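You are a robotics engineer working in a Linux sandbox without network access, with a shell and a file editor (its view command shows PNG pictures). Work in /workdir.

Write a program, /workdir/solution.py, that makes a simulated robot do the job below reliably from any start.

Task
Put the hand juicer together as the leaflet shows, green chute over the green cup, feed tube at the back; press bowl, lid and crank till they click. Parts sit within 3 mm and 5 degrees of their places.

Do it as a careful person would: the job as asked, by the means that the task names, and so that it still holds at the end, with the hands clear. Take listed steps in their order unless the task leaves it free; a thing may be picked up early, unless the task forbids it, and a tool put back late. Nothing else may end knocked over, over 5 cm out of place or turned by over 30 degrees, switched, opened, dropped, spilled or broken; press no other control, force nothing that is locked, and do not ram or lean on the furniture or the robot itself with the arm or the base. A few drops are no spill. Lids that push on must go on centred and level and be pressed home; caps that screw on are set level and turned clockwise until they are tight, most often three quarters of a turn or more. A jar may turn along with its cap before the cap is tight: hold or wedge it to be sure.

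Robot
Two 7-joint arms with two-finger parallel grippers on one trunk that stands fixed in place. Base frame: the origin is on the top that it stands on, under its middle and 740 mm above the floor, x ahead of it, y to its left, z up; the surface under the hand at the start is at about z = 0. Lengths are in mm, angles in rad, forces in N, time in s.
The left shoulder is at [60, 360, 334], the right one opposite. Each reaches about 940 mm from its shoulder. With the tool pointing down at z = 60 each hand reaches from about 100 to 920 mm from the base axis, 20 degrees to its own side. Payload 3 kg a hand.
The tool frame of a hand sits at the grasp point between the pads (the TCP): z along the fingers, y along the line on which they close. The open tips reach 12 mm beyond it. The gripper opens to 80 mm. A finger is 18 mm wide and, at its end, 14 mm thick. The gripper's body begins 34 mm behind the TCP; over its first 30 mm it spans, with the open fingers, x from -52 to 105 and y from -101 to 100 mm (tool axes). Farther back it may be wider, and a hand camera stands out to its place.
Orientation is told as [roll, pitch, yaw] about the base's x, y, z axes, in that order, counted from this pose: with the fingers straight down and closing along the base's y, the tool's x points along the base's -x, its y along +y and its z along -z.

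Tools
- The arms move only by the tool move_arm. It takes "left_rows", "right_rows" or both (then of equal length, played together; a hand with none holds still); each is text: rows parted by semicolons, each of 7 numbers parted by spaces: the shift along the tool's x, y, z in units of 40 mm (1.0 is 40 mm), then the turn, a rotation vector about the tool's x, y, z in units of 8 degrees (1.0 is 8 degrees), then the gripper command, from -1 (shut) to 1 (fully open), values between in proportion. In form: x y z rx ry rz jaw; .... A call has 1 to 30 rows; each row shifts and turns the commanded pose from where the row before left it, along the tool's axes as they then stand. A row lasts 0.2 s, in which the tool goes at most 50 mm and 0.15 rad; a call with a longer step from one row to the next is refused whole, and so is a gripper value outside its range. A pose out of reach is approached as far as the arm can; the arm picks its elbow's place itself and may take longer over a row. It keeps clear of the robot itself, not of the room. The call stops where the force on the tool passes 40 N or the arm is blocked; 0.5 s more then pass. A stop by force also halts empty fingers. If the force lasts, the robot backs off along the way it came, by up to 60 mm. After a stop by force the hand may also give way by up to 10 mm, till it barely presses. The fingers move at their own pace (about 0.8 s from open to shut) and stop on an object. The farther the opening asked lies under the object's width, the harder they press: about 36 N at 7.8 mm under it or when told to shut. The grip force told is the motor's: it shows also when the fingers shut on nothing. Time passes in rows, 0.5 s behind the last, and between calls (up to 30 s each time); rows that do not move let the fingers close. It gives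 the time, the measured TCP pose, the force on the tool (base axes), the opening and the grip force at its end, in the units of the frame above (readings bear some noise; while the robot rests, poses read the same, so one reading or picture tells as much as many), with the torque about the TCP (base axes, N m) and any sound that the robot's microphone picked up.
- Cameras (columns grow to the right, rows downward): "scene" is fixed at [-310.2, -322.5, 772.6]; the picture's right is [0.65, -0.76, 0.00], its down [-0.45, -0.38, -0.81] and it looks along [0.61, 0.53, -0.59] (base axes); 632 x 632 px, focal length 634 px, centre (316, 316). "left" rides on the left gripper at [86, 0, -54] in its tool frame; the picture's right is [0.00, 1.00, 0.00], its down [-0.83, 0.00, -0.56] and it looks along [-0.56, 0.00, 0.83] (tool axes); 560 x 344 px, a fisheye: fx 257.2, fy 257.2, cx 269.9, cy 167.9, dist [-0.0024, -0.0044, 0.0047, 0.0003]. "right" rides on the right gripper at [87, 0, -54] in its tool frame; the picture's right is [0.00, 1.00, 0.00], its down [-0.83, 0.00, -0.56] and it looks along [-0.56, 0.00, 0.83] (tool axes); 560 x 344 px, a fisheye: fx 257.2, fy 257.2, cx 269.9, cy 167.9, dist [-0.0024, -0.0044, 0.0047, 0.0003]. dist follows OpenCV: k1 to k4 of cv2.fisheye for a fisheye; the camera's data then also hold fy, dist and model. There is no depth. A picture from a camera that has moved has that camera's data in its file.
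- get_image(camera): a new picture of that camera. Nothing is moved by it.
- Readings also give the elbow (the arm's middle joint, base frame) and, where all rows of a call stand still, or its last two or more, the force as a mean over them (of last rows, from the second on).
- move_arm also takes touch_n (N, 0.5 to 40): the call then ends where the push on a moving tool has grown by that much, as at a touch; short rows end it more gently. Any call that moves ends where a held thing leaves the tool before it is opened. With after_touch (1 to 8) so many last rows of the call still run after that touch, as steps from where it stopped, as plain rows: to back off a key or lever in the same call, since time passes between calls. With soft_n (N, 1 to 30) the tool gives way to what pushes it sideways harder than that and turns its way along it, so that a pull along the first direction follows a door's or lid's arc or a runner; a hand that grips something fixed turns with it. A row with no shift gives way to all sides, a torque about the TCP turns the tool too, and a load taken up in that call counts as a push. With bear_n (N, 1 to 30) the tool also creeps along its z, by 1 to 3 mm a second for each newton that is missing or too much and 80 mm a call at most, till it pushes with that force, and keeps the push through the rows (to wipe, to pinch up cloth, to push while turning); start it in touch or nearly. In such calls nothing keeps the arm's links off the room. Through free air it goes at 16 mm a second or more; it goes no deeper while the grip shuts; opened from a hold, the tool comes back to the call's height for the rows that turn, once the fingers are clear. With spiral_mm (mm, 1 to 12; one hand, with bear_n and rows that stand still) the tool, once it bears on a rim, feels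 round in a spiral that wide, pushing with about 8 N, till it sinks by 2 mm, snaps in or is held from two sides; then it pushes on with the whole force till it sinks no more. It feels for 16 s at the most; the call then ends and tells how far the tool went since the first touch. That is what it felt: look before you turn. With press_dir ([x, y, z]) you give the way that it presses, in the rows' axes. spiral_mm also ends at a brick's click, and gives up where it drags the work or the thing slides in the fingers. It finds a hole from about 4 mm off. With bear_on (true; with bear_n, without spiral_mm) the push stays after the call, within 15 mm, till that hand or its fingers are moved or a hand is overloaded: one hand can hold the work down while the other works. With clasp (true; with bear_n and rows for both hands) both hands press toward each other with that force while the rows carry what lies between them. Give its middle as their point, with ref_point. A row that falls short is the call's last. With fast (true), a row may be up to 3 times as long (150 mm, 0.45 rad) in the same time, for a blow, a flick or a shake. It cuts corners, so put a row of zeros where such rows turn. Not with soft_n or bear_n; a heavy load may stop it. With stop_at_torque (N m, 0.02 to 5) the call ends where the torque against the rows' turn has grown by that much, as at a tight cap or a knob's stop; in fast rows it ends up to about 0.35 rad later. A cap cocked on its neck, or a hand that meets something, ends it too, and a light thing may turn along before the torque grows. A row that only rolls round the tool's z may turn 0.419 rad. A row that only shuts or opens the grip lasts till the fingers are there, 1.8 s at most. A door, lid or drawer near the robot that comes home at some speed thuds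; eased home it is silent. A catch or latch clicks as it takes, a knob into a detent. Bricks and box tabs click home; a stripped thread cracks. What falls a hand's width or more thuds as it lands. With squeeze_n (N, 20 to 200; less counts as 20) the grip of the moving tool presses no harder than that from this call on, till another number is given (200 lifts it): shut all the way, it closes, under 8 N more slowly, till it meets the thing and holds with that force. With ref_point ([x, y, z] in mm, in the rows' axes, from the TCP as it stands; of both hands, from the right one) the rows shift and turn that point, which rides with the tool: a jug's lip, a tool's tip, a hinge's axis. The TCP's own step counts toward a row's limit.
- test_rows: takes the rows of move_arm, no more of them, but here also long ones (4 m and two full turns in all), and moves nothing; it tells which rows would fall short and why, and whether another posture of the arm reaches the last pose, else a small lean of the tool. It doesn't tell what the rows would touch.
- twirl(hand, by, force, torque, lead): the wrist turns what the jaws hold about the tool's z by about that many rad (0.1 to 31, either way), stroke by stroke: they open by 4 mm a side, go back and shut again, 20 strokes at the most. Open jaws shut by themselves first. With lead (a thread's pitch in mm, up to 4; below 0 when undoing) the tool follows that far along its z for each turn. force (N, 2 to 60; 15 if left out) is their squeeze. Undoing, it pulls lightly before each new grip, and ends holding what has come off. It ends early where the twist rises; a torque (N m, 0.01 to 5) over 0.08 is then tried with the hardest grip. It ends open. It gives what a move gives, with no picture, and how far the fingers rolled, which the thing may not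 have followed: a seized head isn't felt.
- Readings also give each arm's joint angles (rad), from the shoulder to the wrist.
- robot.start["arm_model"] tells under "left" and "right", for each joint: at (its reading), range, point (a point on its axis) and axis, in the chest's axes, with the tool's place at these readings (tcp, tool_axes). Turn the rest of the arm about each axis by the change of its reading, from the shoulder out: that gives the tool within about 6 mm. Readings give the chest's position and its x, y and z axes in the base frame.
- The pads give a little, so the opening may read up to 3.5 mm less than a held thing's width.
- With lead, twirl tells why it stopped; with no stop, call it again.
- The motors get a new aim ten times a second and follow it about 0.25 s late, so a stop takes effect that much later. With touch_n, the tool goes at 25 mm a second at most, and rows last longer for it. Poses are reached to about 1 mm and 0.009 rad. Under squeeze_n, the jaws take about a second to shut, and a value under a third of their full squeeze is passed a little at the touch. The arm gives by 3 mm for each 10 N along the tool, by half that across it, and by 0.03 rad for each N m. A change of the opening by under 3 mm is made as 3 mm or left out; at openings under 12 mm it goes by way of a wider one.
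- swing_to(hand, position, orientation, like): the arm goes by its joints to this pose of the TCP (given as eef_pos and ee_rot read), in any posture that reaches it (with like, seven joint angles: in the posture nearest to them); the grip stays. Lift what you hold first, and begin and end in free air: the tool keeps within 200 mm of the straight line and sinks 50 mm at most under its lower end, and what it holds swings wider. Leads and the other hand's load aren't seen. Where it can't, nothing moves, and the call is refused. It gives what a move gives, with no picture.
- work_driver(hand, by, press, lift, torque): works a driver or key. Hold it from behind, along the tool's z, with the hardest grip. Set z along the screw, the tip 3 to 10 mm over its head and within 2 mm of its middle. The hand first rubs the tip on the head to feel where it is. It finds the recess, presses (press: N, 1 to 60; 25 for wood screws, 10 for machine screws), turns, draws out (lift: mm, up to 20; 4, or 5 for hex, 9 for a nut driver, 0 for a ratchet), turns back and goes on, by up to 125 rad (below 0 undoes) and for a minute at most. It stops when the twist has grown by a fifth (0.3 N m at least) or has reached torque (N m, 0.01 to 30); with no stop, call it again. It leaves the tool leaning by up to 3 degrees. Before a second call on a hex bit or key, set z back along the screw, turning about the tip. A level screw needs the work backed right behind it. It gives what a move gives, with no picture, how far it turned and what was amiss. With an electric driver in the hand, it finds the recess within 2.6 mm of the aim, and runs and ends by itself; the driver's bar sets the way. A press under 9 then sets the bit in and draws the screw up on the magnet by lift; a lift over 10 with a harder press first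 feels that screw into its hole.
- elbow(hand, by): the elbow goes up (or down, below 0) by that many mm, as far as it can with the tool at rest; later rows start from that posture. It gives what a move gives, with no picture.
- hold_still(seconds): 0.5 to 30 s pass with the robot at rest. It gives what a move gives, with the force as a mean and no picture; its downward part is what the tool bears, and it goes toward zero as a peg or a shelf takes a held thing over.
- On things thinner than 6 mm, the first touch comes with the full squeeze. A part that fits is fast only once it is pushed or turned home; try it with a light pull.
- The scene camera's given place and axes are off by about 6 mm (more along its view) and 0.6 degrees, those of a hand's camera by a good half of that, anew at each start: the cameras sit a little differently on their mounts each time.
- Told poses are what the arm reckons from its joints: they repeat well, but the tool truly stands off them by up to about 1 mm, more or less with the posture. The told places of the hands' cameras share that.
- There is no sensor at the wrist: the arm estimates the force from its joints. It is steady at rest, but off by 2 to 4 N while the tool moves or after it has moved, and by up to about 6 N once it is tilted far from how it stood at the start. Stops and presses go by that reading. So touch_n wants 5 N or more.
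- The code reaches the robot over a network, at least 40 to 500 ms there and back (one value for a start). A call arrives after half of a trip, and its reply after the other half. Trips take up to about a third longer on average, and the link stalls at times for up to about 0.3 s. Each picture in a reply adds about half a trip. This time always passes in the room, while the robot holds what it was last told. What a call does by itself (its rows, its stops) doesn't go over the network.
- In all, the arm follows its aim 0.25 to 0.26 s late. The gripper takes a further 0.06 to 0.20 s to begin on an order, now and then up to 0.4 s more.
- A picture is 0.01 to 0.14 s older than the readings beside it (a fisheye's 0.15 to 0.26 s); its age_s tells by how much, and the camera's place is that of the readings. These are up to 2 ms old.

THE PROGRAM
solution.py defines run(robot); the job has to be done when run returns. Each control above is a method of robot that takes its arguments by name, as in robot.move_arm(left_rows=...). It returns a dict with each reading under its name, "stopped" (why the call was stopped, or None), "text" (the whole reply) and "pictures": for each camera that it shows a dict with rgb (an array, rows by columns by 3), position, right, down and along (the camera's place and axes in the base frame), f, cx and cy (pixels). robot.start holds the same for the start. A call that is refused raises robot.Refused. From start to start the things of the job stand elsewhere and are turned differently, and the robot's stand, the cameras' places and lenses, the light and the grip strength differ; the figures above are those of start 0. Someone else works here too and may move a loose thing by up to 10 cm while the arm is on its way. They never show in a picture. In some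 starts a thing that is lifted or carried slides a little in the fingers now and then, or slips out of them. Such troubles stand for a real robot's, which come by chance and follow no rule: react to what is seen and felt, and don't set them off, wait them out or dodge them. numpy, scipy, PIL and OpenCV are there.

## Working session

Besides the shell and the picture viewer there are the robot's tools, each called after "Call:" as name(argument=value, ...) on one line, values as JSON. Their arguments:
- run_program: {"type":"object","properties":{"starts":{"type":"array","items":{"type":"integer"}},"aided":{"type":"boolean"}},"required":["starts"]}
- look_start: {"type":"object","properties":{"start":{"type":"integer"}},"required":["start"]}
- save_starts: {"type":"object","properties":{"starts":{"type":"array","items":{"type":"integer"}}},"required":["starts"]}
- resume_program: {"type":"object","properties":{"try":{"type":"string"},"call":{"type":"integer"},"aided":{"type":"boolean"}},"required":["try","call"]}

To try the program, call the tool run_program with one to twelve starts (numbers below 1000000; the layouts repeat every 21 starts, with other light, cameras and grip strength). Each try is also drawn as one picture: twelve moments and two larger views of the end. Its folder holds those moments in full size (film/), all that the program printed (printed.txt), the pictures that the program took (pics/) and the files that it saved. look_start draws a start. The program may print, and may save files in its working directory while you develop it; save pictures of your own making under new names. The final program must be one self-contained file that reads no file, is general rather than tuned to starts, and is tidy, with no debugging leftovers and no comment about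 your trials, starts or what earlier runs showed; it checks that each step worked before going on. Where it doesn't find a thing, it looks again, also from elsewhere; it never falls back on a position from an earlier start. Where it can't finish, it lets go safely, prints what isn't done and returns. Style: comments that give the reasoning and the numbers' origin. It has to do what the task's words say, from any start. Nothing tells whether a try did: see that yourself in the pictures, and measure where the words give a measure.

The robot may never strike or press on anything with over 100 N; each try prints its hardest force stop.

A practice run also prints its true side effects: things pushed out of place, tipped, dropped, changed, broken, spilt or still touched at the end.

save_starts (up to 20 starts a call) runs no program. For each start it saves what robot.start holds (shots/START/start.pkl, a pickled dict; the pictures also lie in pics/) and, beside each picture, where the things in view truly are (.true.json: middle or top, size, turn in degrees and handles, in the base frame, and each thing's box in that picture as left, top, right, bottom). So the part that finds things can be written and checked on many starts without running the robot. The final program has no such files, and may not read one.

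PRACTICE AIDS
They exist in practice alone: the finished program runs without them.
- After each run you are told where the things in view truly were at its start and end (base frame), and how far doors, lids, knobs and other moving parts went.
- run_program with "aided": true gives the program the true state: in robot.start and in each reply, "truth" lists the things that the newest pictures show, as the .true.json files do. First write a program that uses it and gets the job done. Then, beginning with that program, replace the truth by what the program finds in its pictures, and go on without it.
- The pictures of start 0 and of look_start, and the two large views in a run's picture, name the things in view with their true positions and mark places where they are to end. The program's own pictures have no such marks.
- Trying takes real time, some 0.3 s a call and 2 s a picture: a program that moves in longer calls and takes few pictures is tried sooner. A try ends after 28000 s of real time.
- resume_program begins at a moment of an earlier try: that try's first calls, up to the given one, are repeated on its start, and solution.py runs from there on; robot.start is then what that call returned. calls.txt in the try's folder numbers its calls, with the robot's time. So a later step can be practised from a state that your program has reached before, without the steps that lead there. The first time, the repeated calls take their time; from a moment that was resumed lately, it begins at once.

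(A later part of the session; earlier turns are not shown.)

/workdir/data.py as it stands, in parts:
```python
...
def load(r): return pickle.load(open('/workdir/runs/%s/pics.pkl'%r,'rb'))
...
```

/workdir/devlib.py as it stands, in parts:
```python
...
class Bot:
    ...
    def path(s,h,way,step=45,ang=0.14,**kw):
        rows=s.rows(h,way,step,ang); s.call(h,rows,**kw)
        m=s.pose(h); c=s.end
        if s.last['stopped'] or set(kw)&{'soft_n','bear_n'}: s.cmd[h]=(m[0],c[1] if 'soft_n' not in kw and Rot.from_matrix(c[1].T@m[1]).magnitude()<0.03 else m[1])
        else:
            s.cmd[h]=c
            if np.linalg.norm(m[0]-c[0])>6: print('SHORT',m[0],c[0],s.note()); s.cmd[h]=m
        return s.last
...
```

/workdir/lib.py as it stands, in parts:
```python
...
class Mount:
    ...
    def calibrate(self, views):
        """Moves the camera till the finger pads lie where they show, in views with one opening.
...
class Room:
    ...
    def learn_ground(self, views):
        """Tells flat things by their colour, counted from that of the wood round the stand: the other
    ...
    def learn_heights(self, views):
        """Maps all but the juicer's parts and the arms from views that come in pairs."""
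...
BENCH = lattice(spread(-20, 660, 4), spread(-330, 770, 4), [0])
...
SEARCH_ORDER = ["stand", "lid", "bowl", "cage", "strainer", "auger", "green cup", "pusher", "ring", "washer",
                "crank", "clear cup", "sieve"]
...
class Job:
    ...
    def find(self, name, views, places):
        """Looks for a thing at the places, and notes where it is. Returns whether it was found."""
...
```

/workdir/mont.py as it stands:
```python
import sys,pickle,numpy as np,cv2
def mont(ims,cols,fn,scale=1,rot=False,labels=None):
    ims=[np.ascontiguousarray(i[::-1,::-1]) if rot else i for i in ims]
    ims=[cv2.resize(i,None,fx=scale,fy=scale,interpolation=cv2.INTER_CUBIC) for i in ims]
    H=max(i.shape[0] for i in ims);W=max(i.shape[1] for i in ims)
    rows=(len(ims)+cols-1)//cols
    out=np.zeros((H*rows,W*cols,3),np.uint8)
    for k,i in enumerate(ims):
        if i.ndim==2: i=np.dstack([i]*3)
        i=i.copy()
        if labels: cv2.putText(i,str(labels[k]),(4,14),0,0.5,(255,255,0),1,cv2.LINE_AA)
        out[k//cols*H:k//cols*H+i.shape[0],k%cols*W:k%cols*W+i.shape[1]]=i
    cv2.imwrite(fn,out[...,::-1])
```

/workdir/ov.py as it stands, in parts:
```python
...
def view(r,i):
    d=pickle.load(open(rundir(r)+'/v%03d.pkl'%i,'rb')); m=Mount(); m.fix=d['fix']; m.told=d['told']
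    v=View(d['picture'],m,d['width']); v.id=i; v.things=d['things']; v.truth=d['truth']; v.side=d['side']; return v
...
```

Call:
run_program(starts=[46,49,50,53,54,55,56,57,58,59,60,61], aided=true)

```text
start 46: the program ran to its end; ended at 1099 s after 851 calls; force stops 1, the hardest at 40 N; side effects: none; picture: runs/027_start46/film.png
truly, at the start (base frame, mm): juicer stand middle [340.0, 56.0, 58.0], turned -97.0 degrees; clear juice cup middle [343.0, -124.0, 26.0], turned 0.0 degrees; green pulp cup middle [371.0, -199.0, 26.0], turned -95.0 degrees; pip sieve middle [228.0, -190.0, 9.0], turned -96.0 degrees; orange sealing ring middle [480.0, 144.0, 20.0], turned -90.0 degrees; green wiper cage middle [194.0, 59.0, 26.0], turned -39.0 degrees; steel strainer middle [209.0, 285.0, 31.0], turned 164.0 degrees; white thrust washer middle [480.0, 69.0, 20.0], turned -90.0 degrees; green pusher middle [589.0, -262.0, 16.0], turned -155.0 degrees; juicing bowl middle [461.0, 291.0, 23.0], turned -83.0 degrees; juicer lid middle [327.0, 305.0, 26.0], turned 47.0 degrees; crank middle [200.0, -86.0, 9.0], turned -161.0 degrees; large white ring middle [458.0, -278.0, 20.0], turned -90.0 degrees; large white ring middle [458.0, -342.0, 20.0], turned -90.0 degrees; leaflet middle [634.0, 156.0, 133.0], turned -90.0 degrees; small white ring middle [393.0, -278.0, 20.0], turned -90.0 degrees
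truly, at the end (base frame, mm): juicer stand middle [340.0, 56.0, 58.0], turned -97.0 degrees; clear juice cup middle [351.0, 141.0, 38.0], turned 129.0 degrees; green pulp cup middle [330.0, -27.0, 38.0], turned -86.0 degrees; pip sieve middle [351.0, 140.0, 63.0], turned -73.0 degrees; green wiper cage middle [341.0, 56.0, 116.0], turned -106.0 degrees; steel strainer middle [340.0, 57.0, 121.0], turned -84.0 degrees; brown auger middle [341.0, 56.0, 146.0], turned 42.0 degrees; green pusher middle [367.0, 53.0, 178.0], turned 93.0 degrees; juicing bowl middle [340.0, 55.0, 109.0], turned -97.0 degrees; juicer lid middle [341.0, 56.0, 154.0], turned -97.0 degrees; crank middle [336.0, 15.0, 204.0], turned -96.0 degrees; leaflet middle [642.0, -550.0, 133.0], turned -90.0 degrees; large white ring middle [458.0, -342.0, 20.0], turned -90.0 degrees; small white ring middle [393.0, -342.0, 20.0], turned -90.0 degrees
Trying again, as the cage has moved.
Trying again, as the grip on the auger failed.
Trying again, as the grip on the auger failed.
Trying again, as the grip on the crank failed.
Trying again, as the hand didn't get down to the crank.
Trying again, as the stand isn't where it was.
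Trying again, as the stand isn't where it was.

start 49: the program ran to its end; ended at 1047 s after 692 calls; force stops 0; side effects: none; picture: runs/027_start49/film.png
truly, at the start (base frame, mm): juicer stand middle [358.0, 97.0, 58.0], turned -91.0 degrees; clear juice cup middle [302.0, -148.0, 26.0], turned -80.0 degrees; green pulp cup middle [448.0, -205.0, 26.0], turned -91.0 degrees; pip sieve middle [94.0, -70.0, 9.0], turned -28.0 degrees; orange sealing ring middle [476.0, 125.0, 20.0], turned -88.0 degrees; green wiper cage middle [204.0, 321.0, 26.0], turned -44.0 degrees; steel strainer middle [150.0, 175.0, 31.0], turned -26.0 degrees; brown auger middle [222.0, -51.0, 48.0], turned 9.0 degrees; white thrust washer middle [479.0, 50.0, 20.0], turned -88.0 degrees; green pusher middle [557.0, -243.0, 16.0], turned 160.0 degrees; juicing bowl middle [478.0, 298.0, 23.0], turned -90.0 degrees; juicer lid middle [370.0, 308.0, 26.0], turned -90.0 degrees; crank middle [239.0, 122.0, 9.0], turned 88.0 degrees; leaflet middle [641.0, 63.0, 133.0], turned -92.0 degrees; black cartridge middle [441.0, 510.0, 44.0], turned -90.0 degrees; large white ring middle [458.0, -278.0, 20.0], turned -90.0 degrees
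truly, at the end (base frame, mm): juicer stand middle [358.0, 97.0, 58.0], turned -91.0 degrees; clear juice cup middle [359.0, 183.0, 38.0], turned -67.0 degrees; green pulp cup middle [356.0, 12.0, 38.0], turned -136.0 degrees; pip sieve middle [359.0, 183.0, 63.0], turned -74.0 degrees; orange sealing ring middle [358.0, 98.0, 84.0], turned -133.0 degrees; green wiper cage middle [357.0, 96.0, 116.0], turned -149.0 degrees; steel strainer middle [357.0, 97.0, 121.0], turned -27.0 degrees; brown auger middle [357.0, 97.0, 146.0], turned -36.0 degrees; green pusher middle [384.0, 97.0, 178.0], turned 83.0 degrees; juicing bowl middle [358.0, 95.0, 109.0], turned -91.0 degrees; juicer lid middle [357.0, 97.0, 154.0], turned -91.0 degrees; crank middle [357.0, 56.0, 204.0], turned -90.0 degrees; leaflet middle [642.0, -550.0, 133.0], turned -90.0 degrees; large white ring middle [458.0, -342.0, 20.0], turned -90.0 degrees; small white ring middle [393.0, -342.0, 20.0], turned -90.0 degrees
Trying again, as the cage doesn't go down into its place.

start 50: the program ran to its end; ended at 988 s after 620 calls; force stops 1, the hardest at 40 N; side effects: jc board tipped; picture: runs/027_start50/film.png
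truly, at the start (base frame, mm): juicer stand middle [363.0, 117.0, 58.0], turned -95.0 degrees; clear juice cup middle [347.0, -70.0, 26.0], turned 19.0 degrees; green pulp cup middle [393.0, -150.0, 26.0], turned -93.0 degrees; pip sieve middle [217.0, -123.0, 9.0], turned 34.0 degrees; orange sealing ring middle [478.0, 115.0, 20.0], turned -90.0 degrees; green wiper cage middle [306.0, 355.0, 26.0], turned -81.0 degrees; steel strainer middle [149.0, 49.0, 31.0], turned -88.0 degrees; brown auger middle [232.0, -43.0, 48.0], turned -76.0 degrees; white thrust washer middle [478.0, 40.0, 20.0], turned -90.0 degrees; green pusher middle [572.0, -257.0, 16.0], turned 10.0 degrees; juicing bowl middle [575.0, 367.0, 23.0], turned -91.0 degrees; juicer lid middle [185.0, 212.0, 26.0], turned -149.0 degrees; crank middle [478.0, -71.0, 39.0], turned -90.0 degrees; leaflet middle [643.0, 53.0, 133.0], turned -91.0 degrees; large white ring middle [458.0, -278.0, 20.0], turned -90.0 degrees; large white ring middle [458.0, -342.0, 20.0], turned -90.0 degrees
truly, at the end (base frame, mm): juicer stand middle [363.0, 117.0, 58.0], turned -95.0 degrees; clear juice cup middle [370.0, 203.0, 38.0], turned 133.0 degrees; green pulp cup middle [355.0, 31.0, 38.0], turned -114.0 degrees; pip sieve middle [370.0, 203.0, 63.0], turned 74.0 degrees; green wiper cage middle [363.0, 117.0, 116.0], turned -87.0 degrees; steel strainer middle [363.0, 117.0, 121.0], turned -45.0 degrees; brown auger middle [363.0, 117.0, 146.0], turned -96.0 degrees; green pusher middle [390.0, 114.0, 178.0], turned 118.0 degrees; juicing bowl middle [363.0, 116.0, 109.0], turned -94.0 degrees; juicer lid middle [363.0, 117.0, 154.0], turned -95.0 degrees; crank middle [479.0, -77.0, 43.0], turned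 -91.0 degrees; leaflet middle [642.0, -550.0, 133.0], turned -90.0 degrees; large white ring middle [458.0, -342.0, 20.0], turned -90.0 degrees; small white ring middle [393.0, -342.0, 20.0], turned -90.0 degrees
Trying again, as the crank doesn't go down into its place.
Trying again, as there is no way to take the crank.
Trying again, as there is no way to take the crank.
Trying again, as the hand didn't get down to the crank.
Trying again, as there is no way to take the crank.
Trying again, as there is no way to take the crank.
Trying again, as there is no way to take the crank.
Trying again, as there is no way to take the crank.
Not done: there is no way to take the crank.

start 53: the program ran to its end; ended at 728 s after 500 calls; force stops 0; side effects: none; picture: runs/027_start53/film.png
truly, at the start (base frame, mm): juicer stand middle [355.0, 69.0, 58.0], turned -89.0 degrees; clear juice cup middle [347.0, -117.0, 26.0], turned 133.0 degrees; green pulp cup middle [330.0, -201.0, 26.0], turned 84.0 degrees; pip sieve middle [182.0, -161.0, 9.0], turned -79.0 degrees; orange sealing ring middle [483.0, 143.0, 20.0], turned -89.0 degrees; green wiper cage middle [106.0, 95.0, 26.0], turned 11.0 degrees; steel strainer middle [194.0, -18.0, 31.0], turned 119.0 degrees; brown auger middle [232.0, -92.0, 48.0], turned 179.0 degrees; white thrust washer middle [484.0, 68.0, 20.0], turned -89.0 degrees; green pusher middle [464.0, -188.0, 16.0], turned -104.0 degrees; juicing bowl middle [473.0, 304.0, 23.0], turned -98.0 degrees; juicer lid middle [337.0, 315.0, 26.0], turned -147.0 degrees; crank middle [229.0, 95.0, 9.0], turned 102.0 degrees; leaflet middle [651.0, 137.0, 133.0], turned -90.0 degrees; leaflet middle [642.0, -550.0, 133.0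], turned -90.0 degrees; large white ring middle [458.0, -342.0, 20.0], turned -90.0 degrees
truly, at the end (base frame, mm): juicer stand middle [355.0, 69.0, 58.0], turned -89.0 degrees; clear juice cup middle [353.0, 155.0, 38.0], turned 164.0 degrees; green pulp cup middle [356.0, -16.0, 38.0], turned -19.0 degrees; pip sieve middle [353.0, 156.0, 63.0], turned -62.0 degrees; green wiper cage middle [356.0, 70.0, 116.0], turned 83.0 degrees; steel strainer middle [355.0, 69.0, 121.0], turned 106.0 degrees; brown auger middle [355.0, 69.0, 146.0], turned -121.0 degrees; white thrust washer middle [355.0, 68.0, 150.0], turned 160.0 degrees; green pusher middle [382.0, 70.0, 176.0], turned 32.0 degrees; juicing bowl middle [355.0, 67.0, 109.0], turned -88.0 degrees; juicer lid middle [355.0, 69.0, 152.0], turned -88.0 degrees; crank middle [356.0, 28.0, 204.0], turned -89.0 degrees; leaflet middle [642.0, -550.0, 133.0], turned -90.0 degrees; large white ring middle [458.0, -342.0, 20.0], turned -90.0 degrees; small white ring middle [393.0, -342.0, 20.0], turned -90.0 degrees

start 54: the program ran to its end; ended at 908 s after 494 calls; force stops 0; side effects: none; picture: runs/027_start54/film.png
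truly, at the start (base frame, mm): juicer stand middle [369.0, 132.0, 58.0], turned -90.0 degrees; clear juice cup middle [351.0, -101.0, 26.0], turned -136.0 degrees; green pulp cup middle [353.0, -188.0, 26.0], turned -88.0 degrees; pip sieve middle [118.0, 130.0, 9.0], turned -7.0 degrees; orange sealing ring middle [478.0, 115.0, 20.0], turned -90.0 degrees; green wiper cage middle [249.0, 5.0, 26.0], turned 18.0 degrees; steel strainer middle [191.0, 248.0, 31.0], turned 74.0 degrees; brown auger middle [170.0, -149.0, 48.0], turned -135.0 degrees; white thrust washer middle [478.0, 40.0, 20.0], turned -90.0 degrees; green pusher middle [561.0, -200.0, 16.0], turned -160.0 degrees; juicing bowl middle [478.0, 298.0, 23.0], turned -90.0 degrees; juicer lid middle [316.0, 345.0, 26.0], turned -92.0 degrees; crank middle [471.0, -156.0, 16.0], turned -8.0 degrees; leaflet middle [642.0, 75.0, 133.0], turned -90.0 degrees; large white ring middle [458.0, -278.0, 20.0], turned -90.0 degrees; black cartridge middle [441.0, 510.0, 44.0], turned -90.0 degrees
truly, at the end (base frame, mm): juicer stand middle [369.0, 132.0, 58.0], turned -90.0 degrees; clear juice cup middle [369.0, 219.0, 38.0], turned -1.0 degrees; green pulp cup middle [369.0, 47.0, 38.0], turned 168.0 degrees; pip sieve middle [369.0, 218.0, 63.0], turned 53.0 degrees; green wiper cage middle [369.0, 131.0, 116.0], turned 19.0 degrees; steel strainer middle [369.0, 132.0, 121.0], turned 13.0 degrees; brown auger middle [369.0, 132.0, 146.0], turned -90.0 degrees; white thrust washer middle [368.0, 131.0, 150.0], turned 106.0 degrees; green pusher middle [396.0, 132.0, 176.0], turned -25.0 degrees; juicing bowl middle [369.0, 131.0, 109.0], turned -90.0 degrees; juicer lid middle [369.0, 132.0, 152.0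], turned -90.0 degrees; crank middle [368.0, 91.0, 204.0], turned -91.0 degrees; leaflet middle [642.0, -550.0, 133.0], turned -90.0 degrees; large white ring middle [458.0, -342.0, 20.0], turned -90.0 degrees; small white ring middle [393.0, -342.0, 20.0], turned -90.0 degrees

start 55: the program ran to its end; ended at 1851 s after 984 calls; force stops 0; side effects: none; picture: runs/027_start55/film.png
truly, at the start (base frame, mm): juicer stand middle [236.0, 132.0, 58.0], turned 6.0 degrees; clear juice cup middle [330.0, -162.0, 26.0], turned -108.0 degrees; green pulp cup middle [499.0, -175.0, 26.0], turned -169.0 degrees; pip sieve middle [160.0, -121.0, 9.0], turned -89.0 degrees; orange sealing ring middle [483.0, 141.0, 20.0], turned -90.0 degrees; green wiper cage middle [210.0, 292.0, 26.0], turned -10.0 degrees; steel strainer middle [397.0, -18.0, 31.0], turned 0.0 degrees; brown auger middle [223.0, 18.0, 48.0], turned 2.0 degrees; white thrust washer middle [483.0, 66.0, 20.0], turned -90.0 degrees; juicing bowl middle [488.0, 283.0, 23.0], turned -86.0 degrees; juicer lid middle [342.0, 316.0, 26.0], turned -63.0 degrees; crank middle [524.0, -2.0, 17.0], turned 96.0 degrees; leaflet middle [647.0, 101.0, 133.0], turned -90.0 degrees; large white ring middle [458.0, -278.0, 20.0], turned -90.0 degrees; blue draining board middle [483.0, 26.0, 14.0], turned -90.0 degrees; large white ring middle [458.0, -342.0, 20.0], turned -90.0 degrees
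truly, at the end (base frame, mm): juicer stand middle [236.0, 132.0, 58.0], turned 6.0 degrees; clear juice cup middle [150.0, 121.0, 38.0], turned -177.0 degrees; green pulp cup middle [322.0, 141.0, 38.0], turned -103.0 degrees; pip sieve middle [150.0, 121.0, 63.0], turned -116.0 degrees; green wiper cage middle [237.0, 132.0, 116.0], turned 74.0 degrees; steel strainer middle [237.0, 132.0, 121.0], turned 21.0 degrees; brown auger middle [236.0, 132.0, 146.0], turned 68.0 degrees; green pusher middle [234.0, 159.0, 176.0], turned 137.0 degrees; juicing bowl middle [238.0, 132.0, 109.0], turned 6.0 degrees; juicer lid middle [236.0, 132.0, 152.0], turned 6.0 degrees; crank middle [392.0, 294.0, 9.0], turned 44.0 degrees; leaflet middle [642.0, -550.0, 133.0], turned -90.0 degrees; large white ring middle [458.0, -342.0, 20.0], turned -90.0 degrees; small white ring middle [393.0, -342.0, 20.0], turned -90.0 degrees
Trying again, as the crank has slipped out.
Trying again, as the bowl has moved.
Trying again, as the crank can't be brought to its place.
Trying again, as the crank doesn't go down into its place.
Trying again, as the crank has slipped out.
Trying again, as the hand didn't get down to the crank.
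Trying again, as the stand isn't where it was.
Trying again, as the stand isn't where it was.
Trying again, as the stand isn't where it was.
Trying again, as the stand isn't where it was.
Not done: the stand isn't where it was.

start 56: the program ran to its end; ended at 1109 s after 829 calls; force stops 0; side effects: none; picture: runs/027_start56/film.png
truly, at the start (base frame, mm): juicer stand middle [349.0, 104.0, 58.0], turned -90.0 degrees; clear juice cup middle [308.0, -110.0, 26.0], turned -173.0 degrees; green pulp cup middle [286.0, -201.0, 26.0], turned -87.0 degrees; pip sieve middle [150.0, -65.0, 9.0], turned 128.0 degrees; orange sealing ring middle [476.0, 134.0, 20.0], turned -88.0 degrees; green wiper cage middle [357.0, 305.0, 26.0], turned 103.0 degrees; steel strainer middle [197.0, 285.0, 31.0], turned -78.0 degrees; brown auger middle [168.0, 89.0, 48.0], turned -34.0 degrees; white thrust washer middle [478.0, 59.0, 20.0], turned -88.0 degrees; green pusher middle [250.0, 74.0, 16.0], turned -3.0 degrees; juicing bowl middle [469.0, 291.0, 23.0], turned -95.0 degrees; juicer lid middle [354.0, 415.0, 26.0], turned 2.0 degrees; crank middle [456.0, -194.0, 9.0], turned 148.0 degrees; black cartridge middle [441.0, 510.0, 44.0], turned -90.0 degrees; leaflet middle [632.0, 72.0, 133.0], turned -90.0 degrees; large white ring middle [458.0, -278.0, 20.0], turned -90.0 degrees
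truly, at the end (base frame, mm): juicer stand middle [349.0, 104.0, 58.0], turned -90.0 degrees; clear juice cup middle [350.0, 188.0, 38.0], turned -174.0 degrees; green pulp cup middle [348.0, 19.0, 38.0], turned 167.0 degrees; pip sieve middle [350.0, 189.0, 63.0], turned 100.0 degrees; orange sealing ring middle [349.0, 104.0, 84.0], turned 152.0 degrees; green wiper cage middle [349.0, 103.0, 116.0], turned 121.0 degrees; steel strainer middle [213.0, 91.0, 27.0], turned 68.0 degrees; brown auger middle [157.0, 82.0, 48.0], turned -43.0 degrees; white thrust washer middle [478.0, 59.0, 20.0], turned -88.0 degrees; green pusher middle [254.0, 56.0, 16.0], turned 9.0 degrees; juicing bowl middle [349.0, 102.0, 109.0], turned -90.0 degrees; juicer lid middle [354.0, 415.0, 26.0], turned 2.0 degrees; crank middle [456.0, -194.0, 9.0], turned 148.0 degrees; leaflet middle [642.0, -550.0, 133.0], turned -90.0 degrees; large white ring middle [458.0, -342.0, 20.0], turned -90.0 degrees; small white ring middle [393.0, -342.0, 20.0], turned -90.0 degrees
Trying again, as the strainer has moved.
Trying again, as the strainer has slipped out.
Trying again, as the strainer isn't where it was.
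Trying again, as there is no way to take the strainer.
Trying again, as the strainer isn't where it was.
Trying again, as there is no way to take the strainer.
Trying again, as the strainer isn't where it was.
Trying again, as there is no way to take the strainer.
Not done: there is no way to take the strainer.

start 57: the program ran to its end; ended at 623 s after 466 calls; force stops 1, the hardest at 40 N; side effects: none; picture: runs/027_start57/film.png
truly, at the start (base frame, mm): juicer stand middle [347.0, 74.0, 58.0], turned -92.0 degrees; clear juice cup middle [295.0, -121.0, 26.0], turned -97.0 degrees; green pulp cup middle [377.0, -180.0, 26.0], turned -91.0 degrees; pip sieve middle [564.0, -255.0, 9.0], turned 53.0 degrees; orange sealing ring middle [470.0, 123.0, 20.0], turned -89.0 degrees; green wiper cage middle [292.0, 275.0, 26.0], turned 97.0 degrees; steel strainer middle [146.0, 240.0, 31.0], turned -85.0 degrees; brown auger middle [273.0, -196.0, 48.0], turned 44.0 degrees; white thrust washer middle [472.0, 48.0, 20.0], turned -89.0 degrees; green pusher middle [385.0, -95.0, 16.0], turned -136.0 degrees; juicing bowl middle [429.0, 321.0, 23.0], turned 51.0 degrees; juicer lid middle [132.0, 7.0, 26.0], turned 40.0 degrees; crank middle [473.0, -64.0, 39.0], turned -89.0 degrees; large white ring middle [458.0, -278.0, 20.0], turned -90.0 degrees; large white ring middle [458.0, -342.0, 20.0], turned -90.0 degrees; small white ring middle [393.0, -278.0, 20.0], turned -90.0 degrees
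truly, at the end (base frame, mm): juicer stand middle [347.0, 74.0, 58.0], turned -92.0 degrees; clear juice cup middle [349.0, 160.0, 38.0], turned -98.0 degrees; green pulp cup middle [345.0, -12.0, 38.0], turned -92.0 degrees; pip sieve middle [349.0, 160.0, 63.0], turned 112.0 degrees; orange sealing ring middle [347.0, 74.0, 84.0], turned 149.0 degrees; green wiper cage middle [347.0, 74.0, 116.0], turned 96.0 degrees; steel strainer middle [347.0, 74.0, 121.0], turned 34.0 degrees; brown auger middle [347.0, 74.0, 146.0], turned 44.0 degrees; white thrust washer middle [346.0, 73.0, 150.0], turned -17.0 degrees; green pusher middle [374.0, 74.0, 176.0], turned -48.0 degrees; juicing bowl middle [347.0, 72.0, 109.0], turned -92.0 degrees; juicer lid middle [347.0, 74.0, 152.0], turned -91.0 degrees; crank middle [344.0, 33.0, 204.0], turned -93.0 degrees; leaflet middle [642.0, -550.0, 133.0], turned -90.0 degrees; large white ring middle [458.0, -342.0, 20.0], turned -90.0 degrees; small white ring middle [393.0, -342.0, 20.0], turned -90.0 degrees
Trying again, as the pusher has moved.

start 58: the program ran to its end; ended at 708 s after 517 calls; force stops 1, the hardest at 40 N; side effects: none; picture: runs/027_start58/film.png
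truly, at the start (base frame, mm): juicer stand middle [282.0, 30.0, 58.0], turned 8.0 degrees; clear juice cup middle [282.0, -94.0, 26.0], turned -85.0 degrees; green pulp cup middle [383.0, -184.0, 26.0], turned -86.0 degrees; pip sieve middle [161.0, -175.0, 9.0], turned -82.0 degrees; orange sealing ring middle [481.0, 50.0, 20.0], turned -93.0 degrees; green wiper cage middle [308.0, 378.0, 26.0], turned 80.0 degrees; steel strainer middle [133.0, 186.0, 31.0], turned 113.0 degrees; white thrust washer middle [477.0, -25.0, 20.0], turned -93.0 degrees; green pusher middle [595.0, -252.0, 16.0], turned -167.0 degrees; juicing bowl middle [479.0, 312.0, 23.0], turned -89.0 degrees; juicer lid middle [344.0, 186.0, 26.0], turned -147.0 degrees; crank middle [470.0, -136.0, 39.0], turned -93.0 degrees; leaflet middle [636.0, 50.0, 133.0], turned -90.0 degrees; large white ring middle [458.0, -278.0, 20.0], turned -90.0 degrees; large white ring middle [458.0, -342.0, 20.0], turned -90.0 degrees; small white ring middle [393.0, -278.0, 20.0], turned -90.0 degrees
truly, at the end (base frame, mm): juicer stand middle [282.0, 30.0, 58.0], turned 8.0 degrees; clear juice cup middle [196.0, 18.0, 38.0], turned -107.0 degrees; green pulp cup middle [367.0, 42.0, 38.0], turned -48.0 degrees; pip sieve middle [196.0, 18.0, 63.0], turned -104.0 degrees; orange sealing ring middle [282.0, 30.0, 84.0], turned -137.0 degrees; green wiper cage middle [282.0, 30.0, 116.0], turned 179.0 degrees; steel strainer middle [281.0, 30.0, 121.0], turned -149.0 degrees; brown auger middle [282.0, 30.0, 146.0], turned -165.0 degrees; white thrust washer middle [282.0, 30.0, 150.0], turned -165.0 degrees; green pusher middle [278.0, 57.0, 176.0], turned -113.0 degrees; juicing bowl middle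 [284.0, 30.0, 109.0], turned 8.0 degrees; juicer lid middle [282.0, 30.0, 152.0], turned 8.0 degrees; crank middle [323.0, 34.0, 204.0], turned 6.0 degrees; leaflet middle [642.0, -550.0, 133.0], turned -90.0 degrees; large white ring middle [458.0, -342.0, 20.0], turned -90.0 degrees; small white ring middle [393.0, -342.0, 20.0], turned -90.0 degrees
Trying again, as the bowl has slipped out.

start 59: the program ran to its end; ended at 884 s after 462 calls; force stops 0; side effects: none; picture: runs/027_start59/film.png
truly, at the start (base frame, mm): juicer stand middle [347.0, 112.0, 58.0], turned -95.0 degrees; clear juice cup middle [360.0, -80.0, 26.0], turned -150.0 degrees; green pulp cup middle [189.0, -140.0, 26.0], turned 8.0 degrees; pip sieve middle [183.0, -53.0, 9.0], turned 71.0 degrees; orange sealing ring middle [478.0, 115.0, 20.0], turned -90.0 degrees; green wiper cage middle [207.0, 322.0, 26.0], turned -128.0 degrees; steel strainer middle [212.0, 139.0, 31.0], turned 169.0 degrees; brown auger middle [191.0, 52.0, 48.0], turned -148.0 degrees; white thrust washer middle [478.0, 40.0, 20.0], turned -90.0 degrees; green pusher middle [544.0, -195.0, 16.0], turned -68.0 degrees; juicing bowl middle [605.0, 359.0, 23.0], turned -7.0 degrees; juicer lid middle [348.0, 341.0, 26.0], turned -78.0 degrees; crank middle [376.0, -189.0, 9.0], turned 34.0 degrees; leaflet middle [642.0, 79.0, 133.0], turned -90.0 degrees; large white ring middle [458.0, -278.0, 20.0], turned -90.0 degrees; large white ring middle [458.0, -342.0, 20.0], turned -90.0 degrees
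truly, at the end (base frame, mm): juicer stand middle [347.0, 112.0, 58.0], turned -95.0 degrees; clear juice cup middle [355.0, 199.0, 38.0], turned -20.0 degrees; green pulp cup middle [340.0, 27.0, 38.0], turned 14.0 degrees; pip sieve middle [354.0, 199.0, 63.0], turned 37.0 degrees; orange sealing ring middle [347.0, 112.0, 84.0], turned -19.0 degrees; green wiper cage middle [347.0, 111.0, 116.0], turned -54.0 degrees; steel strainer middle [347.0, 112.0, 121.0], turned -120.0 degrees; brown auger middle [347.0, 112.0, 146.0], turned -122.0 degrees; white thrust washer middle [347.0, 111.0, 150.0], turned -50.0 degrees; green pusher middle [375.0, 110.0, 176.0], turned 2.0 degrees; juicing bowl middle [347.0, 110.0, 109.0], turned -94.0 degrees; juicer lid middle [347.0, 112.0, 152.0], turned -94.0 degrees; crank middle [343.0, 71.0, 204.0], turned -94.0 degrees; leaflet middle [642.0, -550.0, 133.0], turned -90.0 degrees; large white ring middle [458.0, -342.0, 20.0], turned -90.0 degrees; small white ring middle [393.0, -342.0, 20.0], turned -90.0 degrees

start 60: the program did not end by itself; ended at 80 s after 82 calls; force stops 0; side effects: none; picture: runs/027_start60/film.png
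truly, at the start (base frame, mm): juicer stand middle [336.0, 68.0, 58.0], turned -89.0 degrees; clear juice cup middle [243.0, -129.0, 26.0], turned -56.0 degrees; green pulp cup middle [356.0, -200.0, 26.0], turned -93.0 degrees; pip sieve middle [391.0, -118.0, 9.0], turned 16.0 degrees; orange sealing ring middle [478.0, 115.0, 20.0], turned -90.0 degrees; green wiper cage middle [182.0, 287.0, 26.0], turned 68.0 degrees; brown auger middle [216.0, -37.0, 48.0], turned 128.0 degrees; white thrust washer middle [478.0, 40.0, 20.0], turned -90.0 degrees; green pusher middle [456.0, -207.0, 16.0], turned -77.0 degrees; juicing bowl middle [464.0, 247.0, 23.0], turned -87.0 degrees; juicer lid middle [342.0, 283.0, 26.0], turned 115.0 degrees; crank middle [478.0, -43.0, 25.0], turned -13.0 degrees; large white ring middle [458.0, -342.0, 20.0], turned -90.0 degrees; leaflet middle [642.0, -550.0, 133.0], turned -90.0 degrees; large white ring middle [458.0, -278.0, 20.0], turned -90.0 degrees; small white ring middle [393.0, -342.0, 20.0], turned -90.0 degrees
truly, at the end (base frame, mm): juicer stand middle [336.0, 68.0, 58.0], turned -89.0 degrees; clear juice cup middle [243.0, -129.0, 26.0], turned -56.0 degrees; green pulp cup middle [356.0, -200.0, 26.0], turned -93.0 degrees; pip sieve middle [391.0, -118.0, 9.0], turned 16.0 degrees; orange sealing ring middle [478.0, 115.0, 20.0], turned -90.0 degrees; green wiper cage middle [182.0, 287.0, 26.0], turned 68.0 degrees; steel strainer middle [139.0, 159.0, 31.0], turned 147.0 degrees; brown auger middle [216.0, -37.0, 48.0], turned 128.0 degrees; white thrust washer middle [478.0, 40.0, 20.0], turned -90.0 degrees; green pusher middle [456.0, -207.0, 16.0], turned -77.0 degrees; juicing bowl middle [464.0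, 247.0, 23.0], turned -87.0 degrees; juicer lid middle [342.0, 283.0, 26.0], turned 115.0 degrees; crank middle [478.0, -43.0, 25.0], turned -13.0 degrees; blue draining board middle [478.0, 0.0, 14.0], turned -90.0 degrees; red valve middle [325.0, -278.0, 41.0], turned -90.0 degrees; black sealing washer middle [258.0, -278.0, 21.0], turned -90.0 degrees

start 61: the program ran to its end; ended at 651 s after 459 calls; force stops 0; side effects: none; picture: runs/027_start61/film.png
truly, at the start (base frame, mm): juicer stand middle [358.0, 202.0, 58.0], turned -90.0 degrees; clear juice cup middle [382.0, -11.0, 26.0], turned -83.0 degrees; green pulp cup middle [368.0, -202.0, 26.0], turned -90.0 degrees; pip sieve middle [214.0, 18.0, 9.0], turned -3.0 degrees; orange sealing ring middle [470.0, 133.0, 20.0], turned -88.0 degrees; green wiper cage middle [176.0, 131.0, 26.0], turned -9.0 degrees; steel strainer middle [285.0, 412.0, 31.0], turned 128.0 degrees; brown auger middle [321.0, -133.0, 48.0], turned 25.0 degrees; white thrust washer middle [472.0, 58.0, 20.0], turned -88.0 degrees; green pusher middle [274.0, -61.0, 16.0], turned 59.0 degrees; juicing bowl middle [478.0, 298.0, 23.0], turned -90.0 degrees; juicer lid middle [218.0, 296.0, 26.0], turned -12.0 degrees; crank middle [157.0, -106.0, 9.0], turned 144.0 degrees; leaflet middle [641.0, 108.0, 133.0], turned -93.0 degrees; swan-neck spout middle [426.0, 588.0, 79.0], turned -90.0 degrees; black cartridge middle [441.0, 510.0, 44.0], turned -90.0 degrees
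truly, at the end (base frame, mm): juicer stand middle [332.0, 246.0, 58.0], turned -88.0 degrees; clear juice cup middle [331.0, 331.0, 38.0], turned -36.0 degrees; green pulp cup middle [334.0, 159.0, 38.0], turned 152.0 degrees; pip sieve middle [330.0, 332.0, 63.0], turned -16.0 degrees; orange sealing ring middle [332.0, 246.0, 84.0], turned -27.0 degrees; green wiper cage middle [332.0, 245.0, 116.0], turned 8.0 degrees; steel strainer middle [332.0, 246.0, 121.0], turned 71.0 degrees; brown auger middle [332.0, 245.0, 146.0], turned 57.0 degrees; white thrust washer middle [332.0, 246.0, 150.0], turned -14.0 degrees; green pusher middle [274.0, -61.0, 16.0], turned 59.0 degrees; juicing bowl middle [332.0, 244.0, 109.0], turned -88.0 degrees; juicer lid middle [218.0, 296.0, 26.0], turned -12.0 degrees; crank middle [185.0, -77.0, 9.0], turned 135.0 degrees; leaflet middle [642.0, -550.0, 133.0], turned -90.0 degrees; large white ring middle [458.0, -342.0, 20.0], turned -90.0 degrees; small white ring middle [393.0, -342.0, 20.0], turned -90.0 degrees
Trying again, as the right arm didn't get to [224. 321. 141.].
Trying again, as the right arm didn't get to [224. 321. 141.].
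Trying again, as the right arm didn't get to [224. 321. 141.].
Trying again, as the right arm didn't get to [224. 321. 141.].
Trying again, as the right arm didn't get to [224. 321. 141.].
Trying again, as the right arm didn't get to [224. 321. 141.].
Trying again, as the right arm didn't get to [224. 321. 141.].
Trying again, as the right arm didn't get to [224. 321. 141.].
Not done: the right arm didn't get to [224. 321. 141.].
```

```bash
cd /workdir; python3 sm.py 27:46 27:49 27:50 27:55 | cut -c1-3300; ls runs/027_start60; tail -3 runs/027_start60/log.txt; tail -5 runs/027_start60/printed.txt
```

```text
027_start46: <#32 80.0   swung> | clear#83 [crank to 514 -179 7]R1 0.2/0.2 | clear c#109 R 0.0/0.0 MISS[-1.8, 1.3, 0.1] | green c#135 R 0.3/0.3 | sieve#162 R 0.6/0.6 | ring#189 R 0.0/0.0 | bowl#216 R 0.0/0.0 snap | cage#253 R 0.0/0.0 m0.18(v49) {refind cage [49] True 189 -10 0 tilt 0.0 err -0.2 -0.6 0.2} !!the cage has moved | cage#264 R 0.0/0.0 | straine#287 R 0.3/0.3 | auger#320 t t t t t t L 0.6/0.6 !!the grip on the auger failed | auger#354 t t t t t t t t t t t t t t t t t t t t t t t t t t t t t t t t t t t t t t t t t t t t t t t t t t t t t t t t t t t t {no plan} t t t t t t t t t t t t t t t t t t t t t t t t t t t t t t t t L 0.8/0.8 R 0.0/0.0 m0.32(v66) m0.32(v67) <#526 10.6 stopped in row 1 (right hand): the force on the tool passed its limit at 40 N (the readings are from after the stop)  []> !!the grip on the auger failed | auger#527 R 0.0/0.0 | washer#552 R 0.3/0.3 SLID[74](0.22>0.38 2.6 -0.3 1.4 / 0.0 -0.6 -0.0) hand[75]0.38 sits[76]0.49 | lid#582 R 0.0/0.0 {REFUSED #586 swing_to 306 323 160 it found no way there; nothing moved} m0.33(v78) snap | pusher#625 R 0.0/0.0 <#645 35.0   swung> | crank#657 R 0.9/0.8 !!the grip on the crank failed | crank#671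 R 1.0/0.5 <#682 38.0 stopped in row 3 (right hand): the arm was blocked (hand on something outside)  ['the right wrist leant on something, up to 37 N']> !!the hand didn't get down to the crank | crank#682 R 0.8/0.9 <#685 38.0   ['the right wrist leant on something, up to 8 N']> fit_ne[94]0.00 fit_ne[94]0.00 fit_ne[95]0.00 fit_ne[95]0.00 !!the stand isn't where it was R 0.8/0.8 SLID[97](0.55>0.64 -1.3 0.1 -1.2 / -0.0 -6.2 -0.8) {refind stand [98, 99] True 341 56 2 tilt 0.0 err 0.6 0.2 1.5 y0.2} | crank#726 R 0.8/0.9 fit_ne[102]0.00 fit_ne[102]0.00 fit_ne[103]0.00 fit_ne[103]0.00 !!the stand isn't where it was R 0.8/0.8 {refind stand [106, 107] True 341 56 2 tilt 0.0 err 0.7 0.0 1.6 y0.1} | crank#771 R 0.9/0.8 snap {end t1099 real 1969 swings 131}
027_start49: | clear#82 [crank to 414 -57 7]R 0.1/0.1 | clear c#111 R 0.3/0.3 | green c#139 R 0.0/0.0 | sieve#166 L 0.6/0.6 | ring#207 L 0.3/0.3 | bowl#230 L 0.0/0.0 snap | cage#273 t t t R 0.6/0.6 SLID[49](0.29>0.50 -3.7 0.1 2.4 / 0.2 -1.3 0.0) fit_ne[49]0.15 fit_ne[49]0.18 fit_ne[49]0.13 fit_ne[49]0.13 !!the cage doesn't go down into its place R 0.6/0.6 SLID[63](0.30>0.52 -1.1 -0.1 3.4 / 0.1 -10.4 0.1) !!the cage doesn't go down into its place R 0.6/0.6 SLID[65](0.33>0.50 -0.6 -0.2 2.5 / 0.1 -11.3 0.1) !!the cage doesn't go down into its place R 0.6/0.6 SLID[67](0.28>0.53 -0.7 -0.4 2.9 / 0.1 -11.8 0.1) !!the cage doesn't go down into its place R 0.6/0.6 SLID[69](0.32>0.57 -0.6 -0.2 2.7 / 0.0 -12.2 0.0) !!the cage doesn't go down into its place {refind cage [71, 72] True 272 -135 -0 tilt 0.0 err 0.4 1.0 -0.2} | cage#442 L 0.0/0.0 | straine#469 R 0.3/0.3 | auger#505 L 0.0/0.0 SLID[84](0.50>0.64 4.8 0.1 -0.1 / -0.0 3.2 0.0) | washer#534 L 0.0/0.0 | lid#567 R 0.0/0.0 m0.35(v92) snap | pusher#611 R 0.0/0.0 | crank#638 L 0.4/1.2 fit_ne[104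]0.47 fit_ne[104]0.47 fit_ne[104]0.09 fit_ne[104]0.21 fit_ne[104]0.13 fit_ne[104]0.19 fit_ne[104]0.07 fit_ne[104]0.22 fit_ne[107]0.47 fit_ne[107]0.47 fit_ne[107]0.10 fit_ne[107]0.11 fit_ne[107]0.11 fit_ne[107]0.13 fit_ne[107]0.18 fit_ne[107]0.11 snap {end t1047 real 1842 swings 134}
027_start50: <#8 79.9   swung> | clear#83 | clear c#83 R 0.0/0.0 | green c#110 R 0.0/0.0 | sieve#137 R 0.3/0.3 | ring#164 R 0.0/0.0 <#183 47.2 stopped in row 1 (right hand): the force on the tool passed its limit at 40 N (the readings are from after the stop)  []> | bowl#187 L 0.0/0.0 snap | cage#236 R 0.0/0.0 {REFUSED #240 swing_to 342 356 145 it found no way there; nothing moved} | straine#260 R 0.6/0.6 | auger#286 R 0.3/0.3 | washer#312 R 0.0/0.0 hand[59]0.43 | lid#336 R 0.0/0.0 {refind lid [61] True 186 212 -0 tilt 0.0 err 1.2 -0.4 -0.4 y-1.4} m0.33(v62) snap | pusher#376 R 0.0/0.0 | crank#401 R 0.1/0.0 fit_ne[74]0.49 fit_ne[74]0.48 fit_ne[74]0.22 fit_ne[74]0.11 fit_ne[74]0.16 fit_ne[74]0.17 fit_ne[74]0.13 fit_ne[74]0.11 fit_ne[75]0.47 fit_ne[75]0.47 fit_ne[75]0.12 fit_ne[75]0.24 fit_ne[75]0.16 fit_ne[75]0.47 fit_ne[75]0.13 fit_ne[75]0.17 fit_ne[76]0.47 fit_ne[76]0.47 fit_ne[76]0.22 fit_ne[76]0.12 fit_ne[76]0.15 fit_ne[76]0.10 fit_ne[76]0.17 fit_ne[76]0.12 fit_ne[77]0.47 fit_ne[77]0.47 fit_ne[77]0.24 fit_ne[77]0.12 fit_ne[77]0.12 fit_ne[77]0.17 fit_ne[77]0.13 fit_ne[77]0.16 fit_ne[78]0.46 fit_ne[78]0.46 fit_ne[78]0.11 fit_ne[78]0.21 fit_ne[78]0.15 fit_ne[78]0.15 fit_ne[78]0.15 fit_ne[78]0.16 fit_ne[79]0.46 fit_ne[79]0.46 fit_ne[79]0.14 fit_ne[79]0.20 fit_ne[79]0.14 fit_ne[79]0.18 fit_ne[79]0.12 fit_ne[79]0.18 fit_ne[80]0.46 fit_ne[80]0.46 fit_ne[80]0.16 fit_ne[80]0.21 fit_ne[80]0.16 fit_ne[80]0.11 fit_ne[80]0.16 fit_ne[80]0.13 fit_ne[81]0.46 fit_ne[81]0.46 fit_ne[81]0.13 fit_ne[81]0.23 fit_ne[81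]0.11 fit_ne[81]0.15 fit_ne[81]0.17 fit_ne[81]0.14 fit_ne[82]0.46 fit_ne[82]0.46 fit_ne[82]0.13 fit_ne[82]0.12 fit_ne[82]0.21 fit_ne[82]0.15 fit_ne[82]0.17 fit_ne[82]0.14 fit_ne[83]0.44 fit_ne[83]0.44 fit_ne[83]0.12 fit_ne[83]0.11 fit_ne[83]0.20 fit_ne[83]0.17 fit_ne[83]0.14 fit_ne[83]0.11 fit_ne[84]0.43 fit_ne[84]0.43 fit_ne[84]0.11 fit_ne[84]0.20 fit_ne[84]0.12 fit_ne[84]0.11 fit_ne[84]0.16 fit_ne[84]0.12 fit_ne[85]0.44 fit_ne[85]0.44 fit_ne[85]0.14 fit_ne[85]0.19 fit_ne[85]0.17 fit_ne[85]0.10 fit_ne[85]0.15 fit_ne[85]0.13 fit_ne[86]0.46 fit_ne[86]0.46 fit_ne[86]0.15 fit_ne[86]0.19 fit_ne[86]0.14 fit_ne[86]0.11 fit_ne[86]0.11 fit_ne[86]0.11 fit_ne[87]0.46 fit_ne[87]0.46 fit_ne[87]0.12 fit_ne[87]0.22 fit_ne[87]0.12 fit_ne[87]0.13 fit_ne[87]0.15 fit_ne[87]0.17 !!the crank doesn't go down into its place R 0.1/0.1 <#493 20.9  thud swung> SLID[88](0.25>0.56 -3.6 0.0 2.7 / 0.0 3.4 11.3) !!the crank doesn't go down into its place {no plan} {no plan} {no plan} {no plan} {no plan} {no plan} {no plan} {no plan} {no plan} {no plan} {no plan} {no plan} {no plan} {no plan} {no plan} {no plan} {no plan} {no plan} {no plan} {no plan} {no plan} {no plan} {no plan} {no plan} {no plan} {no plan} {no plan} {no plan} {no plan} {no plan} {no plan} {no plan} {no plan} {no plan} {no plan} {no plan} {no plan} {no plan} {no plan} {no plan} {no plan} {no plan} {no plan} {no plan} {no plan} {no plan} {no plan} {no plan} {refind crank [90, 91] True 510 8 81 tilt 1.6 err 57.2 113.4 6.3} | crank#559 {no plan} !!there is no way to take the crank {refind crank [92, 93] True 547 -114 -4 tilt 0.1 err 70.6 -75.3 -11.4 y162.8} | crank#567 {no plan} !!there is no way to take the crank {refind crank [94, 95] True 476 -33 27 tilt 0.3 err 1.6 -2.4 4.5} | crank#575 L 0.3/0.0 m0.12(v96
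027_start55: <#8 80.0   swung> <#32 80.0   swung> | clear#83 [crank to 413 164 7]R1 0.0/0.1 <#97 0.0 stopped in row 3 (right hand): the held thing left the tool  []> !!the crank has slipped out {refind crank [20, 21] True 499 -49 22 tilt 1.7 err -0.4 -2.3 0.0} | clear#108 [crank to 413 164 7]R1 0.1/0.1 SLID[24](0.21>0.53 2.2 -0.3 0.8 / 0.0 -1.6 -5.8) | clear c#133 R 0.3/0.3 | green c#159 R 0.0/0.0 | sieve#186 R 0.6/0.6 MISS[-0.7, -2.0, 0.2] | ring#213 R 0.0/0.0 | bowl#239 R 0.0/0.0 m0.24(v48) {refind bowl [48] True 494 347 0 tilt 0.0 err 0.1 -0.8 0.3 y-0.6} !!the bowl has moved | bowl#250 R 0.0/0.0 snap | cage#286 R 0.0/0.0 | straine#316 R 0.0/0.0 | auger#343 R 0.0/0.0 | washer#367 R 0.0/0.0 | lid#395 R 0.0/0.0 snap | pusher#434 L 0.8/0.8 | crank#468 t t t t {no plan} R 0.1/0.1 m0.35(v84) t t t {no plan} R3 0.1/0.1 hand[90]0.41 hand[91]0.42 t t {no plan} R3 0.1/0.1 hand[95]0.40 hand[96]0.44 !!the crank can't be brought to its place | crank#571 t t t {no plan} R3 0.0/0.1 hand[100]0.42 hand[101]0.44 t t {no plan} R3 0.1/0.1 !!the crank doesn't go down into its place R3 0.1/0.1 | crank#642 t t t {no plan} R3 0.1/0.1 hand[111]0.42 hand[112]0.44 t t t {no plan} R3 0.0/0.1 hand[116]0.42 <#699 0.0 stopped in row 1 (right hand): the held thing left the tool  []> !!the crank has slipped out {refind crank [118, 119] True 355 322 13 tilt 1.8 err 0.2 -2.4 1.2} | crank#712 {no plan} R 0.2/0.4 <#723 37.8   ['right hand out of reach, approached as far as the arm can']> !!the hand didn't get down to the crank | crank#723 t t t {no plan} R3 0.1/0.1 t t t R 0.7/0.9 {REFUSED #782 swing_to 313 149 343 it found no way there; nothing moved} fit_ne[129]0.00 fit_ne[129]0.00 <#786 20.5   ['right hand out of reach, approached as far as the arm can']> fit_ne[130]0.00 fit_ne[130]0.00 !!the stand isn't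 where it was R 0.7/0.7 {REFUSED #793 swing_to 301 194 330 it found no way there; nothing moved} {refind stand [133, 134] True 236 129 1 tilt 0.0 err 0.4 -2.9 0.9 y0.2} | crank#816 t t R 0.7/0.9 {REFUSED #841 swing_to 312 147 345 it found no way there; nothing moved} fit_ne[137]0.00 fit_ne[137]0.00 <#845 20.6   ['right hand out of reach, approached as far as the arm can']> fit_ne[138]0.00 fit_ne[138]0.00 !!the stand isn't where it was R 0.7/0.7 {refind stand [141, 142] True 237 129 1 tilt 0.0 err 0.6 -2.8 0.8 y0.2} | crank#874 t t R 0.7/0.9 {REFUSED #899 swing_to 312 147 345 it found no way there; nothing moved} fit_ne[145]0.00 fit_ne[145]0.00 <#903 20.6   ['right hand out of reach, approached as far as the arm can']> fit_ne[146]0.00 fit_ne[146]0.00 !!the stand isn't where it was R 0.7/0.7 {refind stand [149, 150] True 236 129 1 tilt 0.0 err 0.3 -2.7 0.8 y0.2} | crank#932 t t R 0.7/0.9 fit_ne[153]0.00 fit_ne[153]0.00 <#960 20.6   ['right hand out of reach, approached as far as the arm can']> fit_ne[154]0.00 fit_ne[154]0.00 !!the stand isn't where it was R 0.7/0.7 {end t1851 real 2816 swings 166}
calls.txt
film
film.png
log.txt
pics
printed.txt
solution.py
v000.pkl
v001.pkl
v002.pkl
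v003.pkl
v004.pkl
v005.pkl
v006.pkl
v007.pkl
v008.pkl
v009.pkl
v010.pkl
v011.pkl
v012.pkl
v013.pkl
v014.pkl
v015.pkl
v016.pkl
v017.pkl
    fit calibrate [''] score 0.94 shown 1.00 step 2.5 -0.5 -0.2 / -0.0 -0.1 -0.2
    fit calibrate [''] score 0.96 shown 1.00 step 0.0 -2.4 4.8 / 0.0 0.0 0.2
```

```bash
cd /workdir; cat runs/027_start60/printed.txt | head; tail -3 runs/027_start60/calls.txt | cut -c1-200; cat > tmp/r60.py <<'E'
import sys; sys.path.insert(0,'/workdir')
import ov,resource,time
from lib import *
V=[ov.view('27:60',i) for i in range(18)]
import pickle
st=pickle.load(open('/workdir/shots/0/start.pkl','rb'))
class R: start=st
job=Job(R)
for a in job.arms:
    own=[v for v in V if v.side==a.side]; m=own[0].mount
    for v in own: v.mount=m
    m.calibrate(own)
for n in SEARCH_ORDER:
    t=time.time(); r=job.find(n,V,BENCH); print(n,r,job.things.get(n,np.eye(4))[:3,3].round(),'%.0fs'%(time.time()-t),resource.getrusage(0).ru_maxrss//1000,flush=True)
    if n=='stand': job.room.learn_ground(V)
t=time.time(); job.room.learn_heights(V); print(time.time()-t,resource.getrusage(0).ru_maxrss//1000)
E
timeout 500 python3 tmp/r60.py; free -m; for r in 46 49 53 54 57; do echo $r; awk '/== lid/{p=1} /== pusher/{p=0} p' runs/027_start$r/log.txt | grep "touch_n': [23]\|TRUE" | cut -c1-150; done
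```

```text
80 78.8 s move_arm
81 79.6 s move_arm
82 79.7 s get_image
stand True [334.  66.   2.] 7s 304
lid True [341. 284.   3.] 4s 390
bowl True [462. 247.  -1.] 5s 390
cage True [181. 290.   2.] 1s 390
strainer True [138. 158.   0.] 4s 390
auger True [215. -39.   1.] 4s 390
green cup True [ 355. -203.    1.] 1s 390
pusher True [ 454. -209.    2.] 1s 390
ring True [476. 113.  19.] 2s 390
washer True [476.  39.  14.] 3s 390
crank True [568.  23.   8.] 6s 390
clear cup True [ 242. -129.   -0.] 3s 390
sieve True [ 388. -120.    2.] 3s 390
4.868739366531372 520
               total        used        free      shared  buff/cache   available
Mem:            3984         483        2697          13        1035        3501
Swap:              0           0           0
46
    TRUE miss -0.1 1.0 2.3 y-0.0 stand err -0.4 -0.2 -0.8 y0.2
      #622 t761 r {'touch_n': 26} pos 341.1 55.9 172.1 F -0.5 -1.4 0.0 w 50.4 stopped in row 15 (right hand): TOUCH snap []
      #624 t766 r {'touch_n': 33} pos 339.7 56.4 171.9 F -0.5 0.0 1.4 w 50.4 stopped in row 16 (right hand): TOUCH  []
49
    TRUE miss 0.0 -1.0 2.3 y0.0 stand err -2.5 -0.3 0.2 y-0.5
      #608 t896 r {'touch_n': 26} pos 356.7 97.5 171.7 F -0.9 1.3 1.3 w 49.4 stopped in row 16 (right hand): TOUCH snap []
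      #610 t901 r {'touch_n': 33} pos 356.3 96.4 171.8 F -1.3 1.0 0.7 w 49.4 stopped in row 17 (right hand): TOUCH  []
53
    TRUE miss 0.0 0.0 2.3 y1.0 stand err 1.2 0.2 -0.4 y0.5
      #421 t610 r {'touch_n': 26} pos 353.8 69.1 170.7 F -2.9 1.2 2.6 w 49.5 stopped in row 13 (right hand): TOUCH snap []
      #423 t615 r {'touch_n': 33} pos 354.3 69.7 170.9 F 0.4 2.4 2.2 w 49.5 stopped in row 18 (right hand): TOUCH  []
54
    TRUE miss 0.0 0.0 2.3 y0.0 stand err -1.4 1.0 -0.7 y-0.0
      #408 t744 r {'touch_n': 26} pos 368.7 132.4 170.4 F -1.6 -0.7 1.7 w 49.5 stopped in row 16 (right hand): TOUCH snap []
      #410 t750 r {'touch_n': 33} pos 368.9 131.4 170.6 F -1.7 0.0 2.5 w 49.5 stopped in row 17 (right hand): TOUCH  []
57
    TRUE miss 0.0 0.0 2.3 y1.0 stand err -1.4 1.0 -0.3 y0.6
      #380 t501 r {'touch_n': 26} pos 347.0 74.8 170.8 F 0.4 -0.9 2.6 w 50.4 stopped in row 16 (right hand): TOUCH snap []
      #382 t506 r {'touch_n': 33} pos 346.3 74.3 170.9 F 0.0 -0.3 2.1 w 50.4 stopped in row 18 (right hand): TOUCH  []
```

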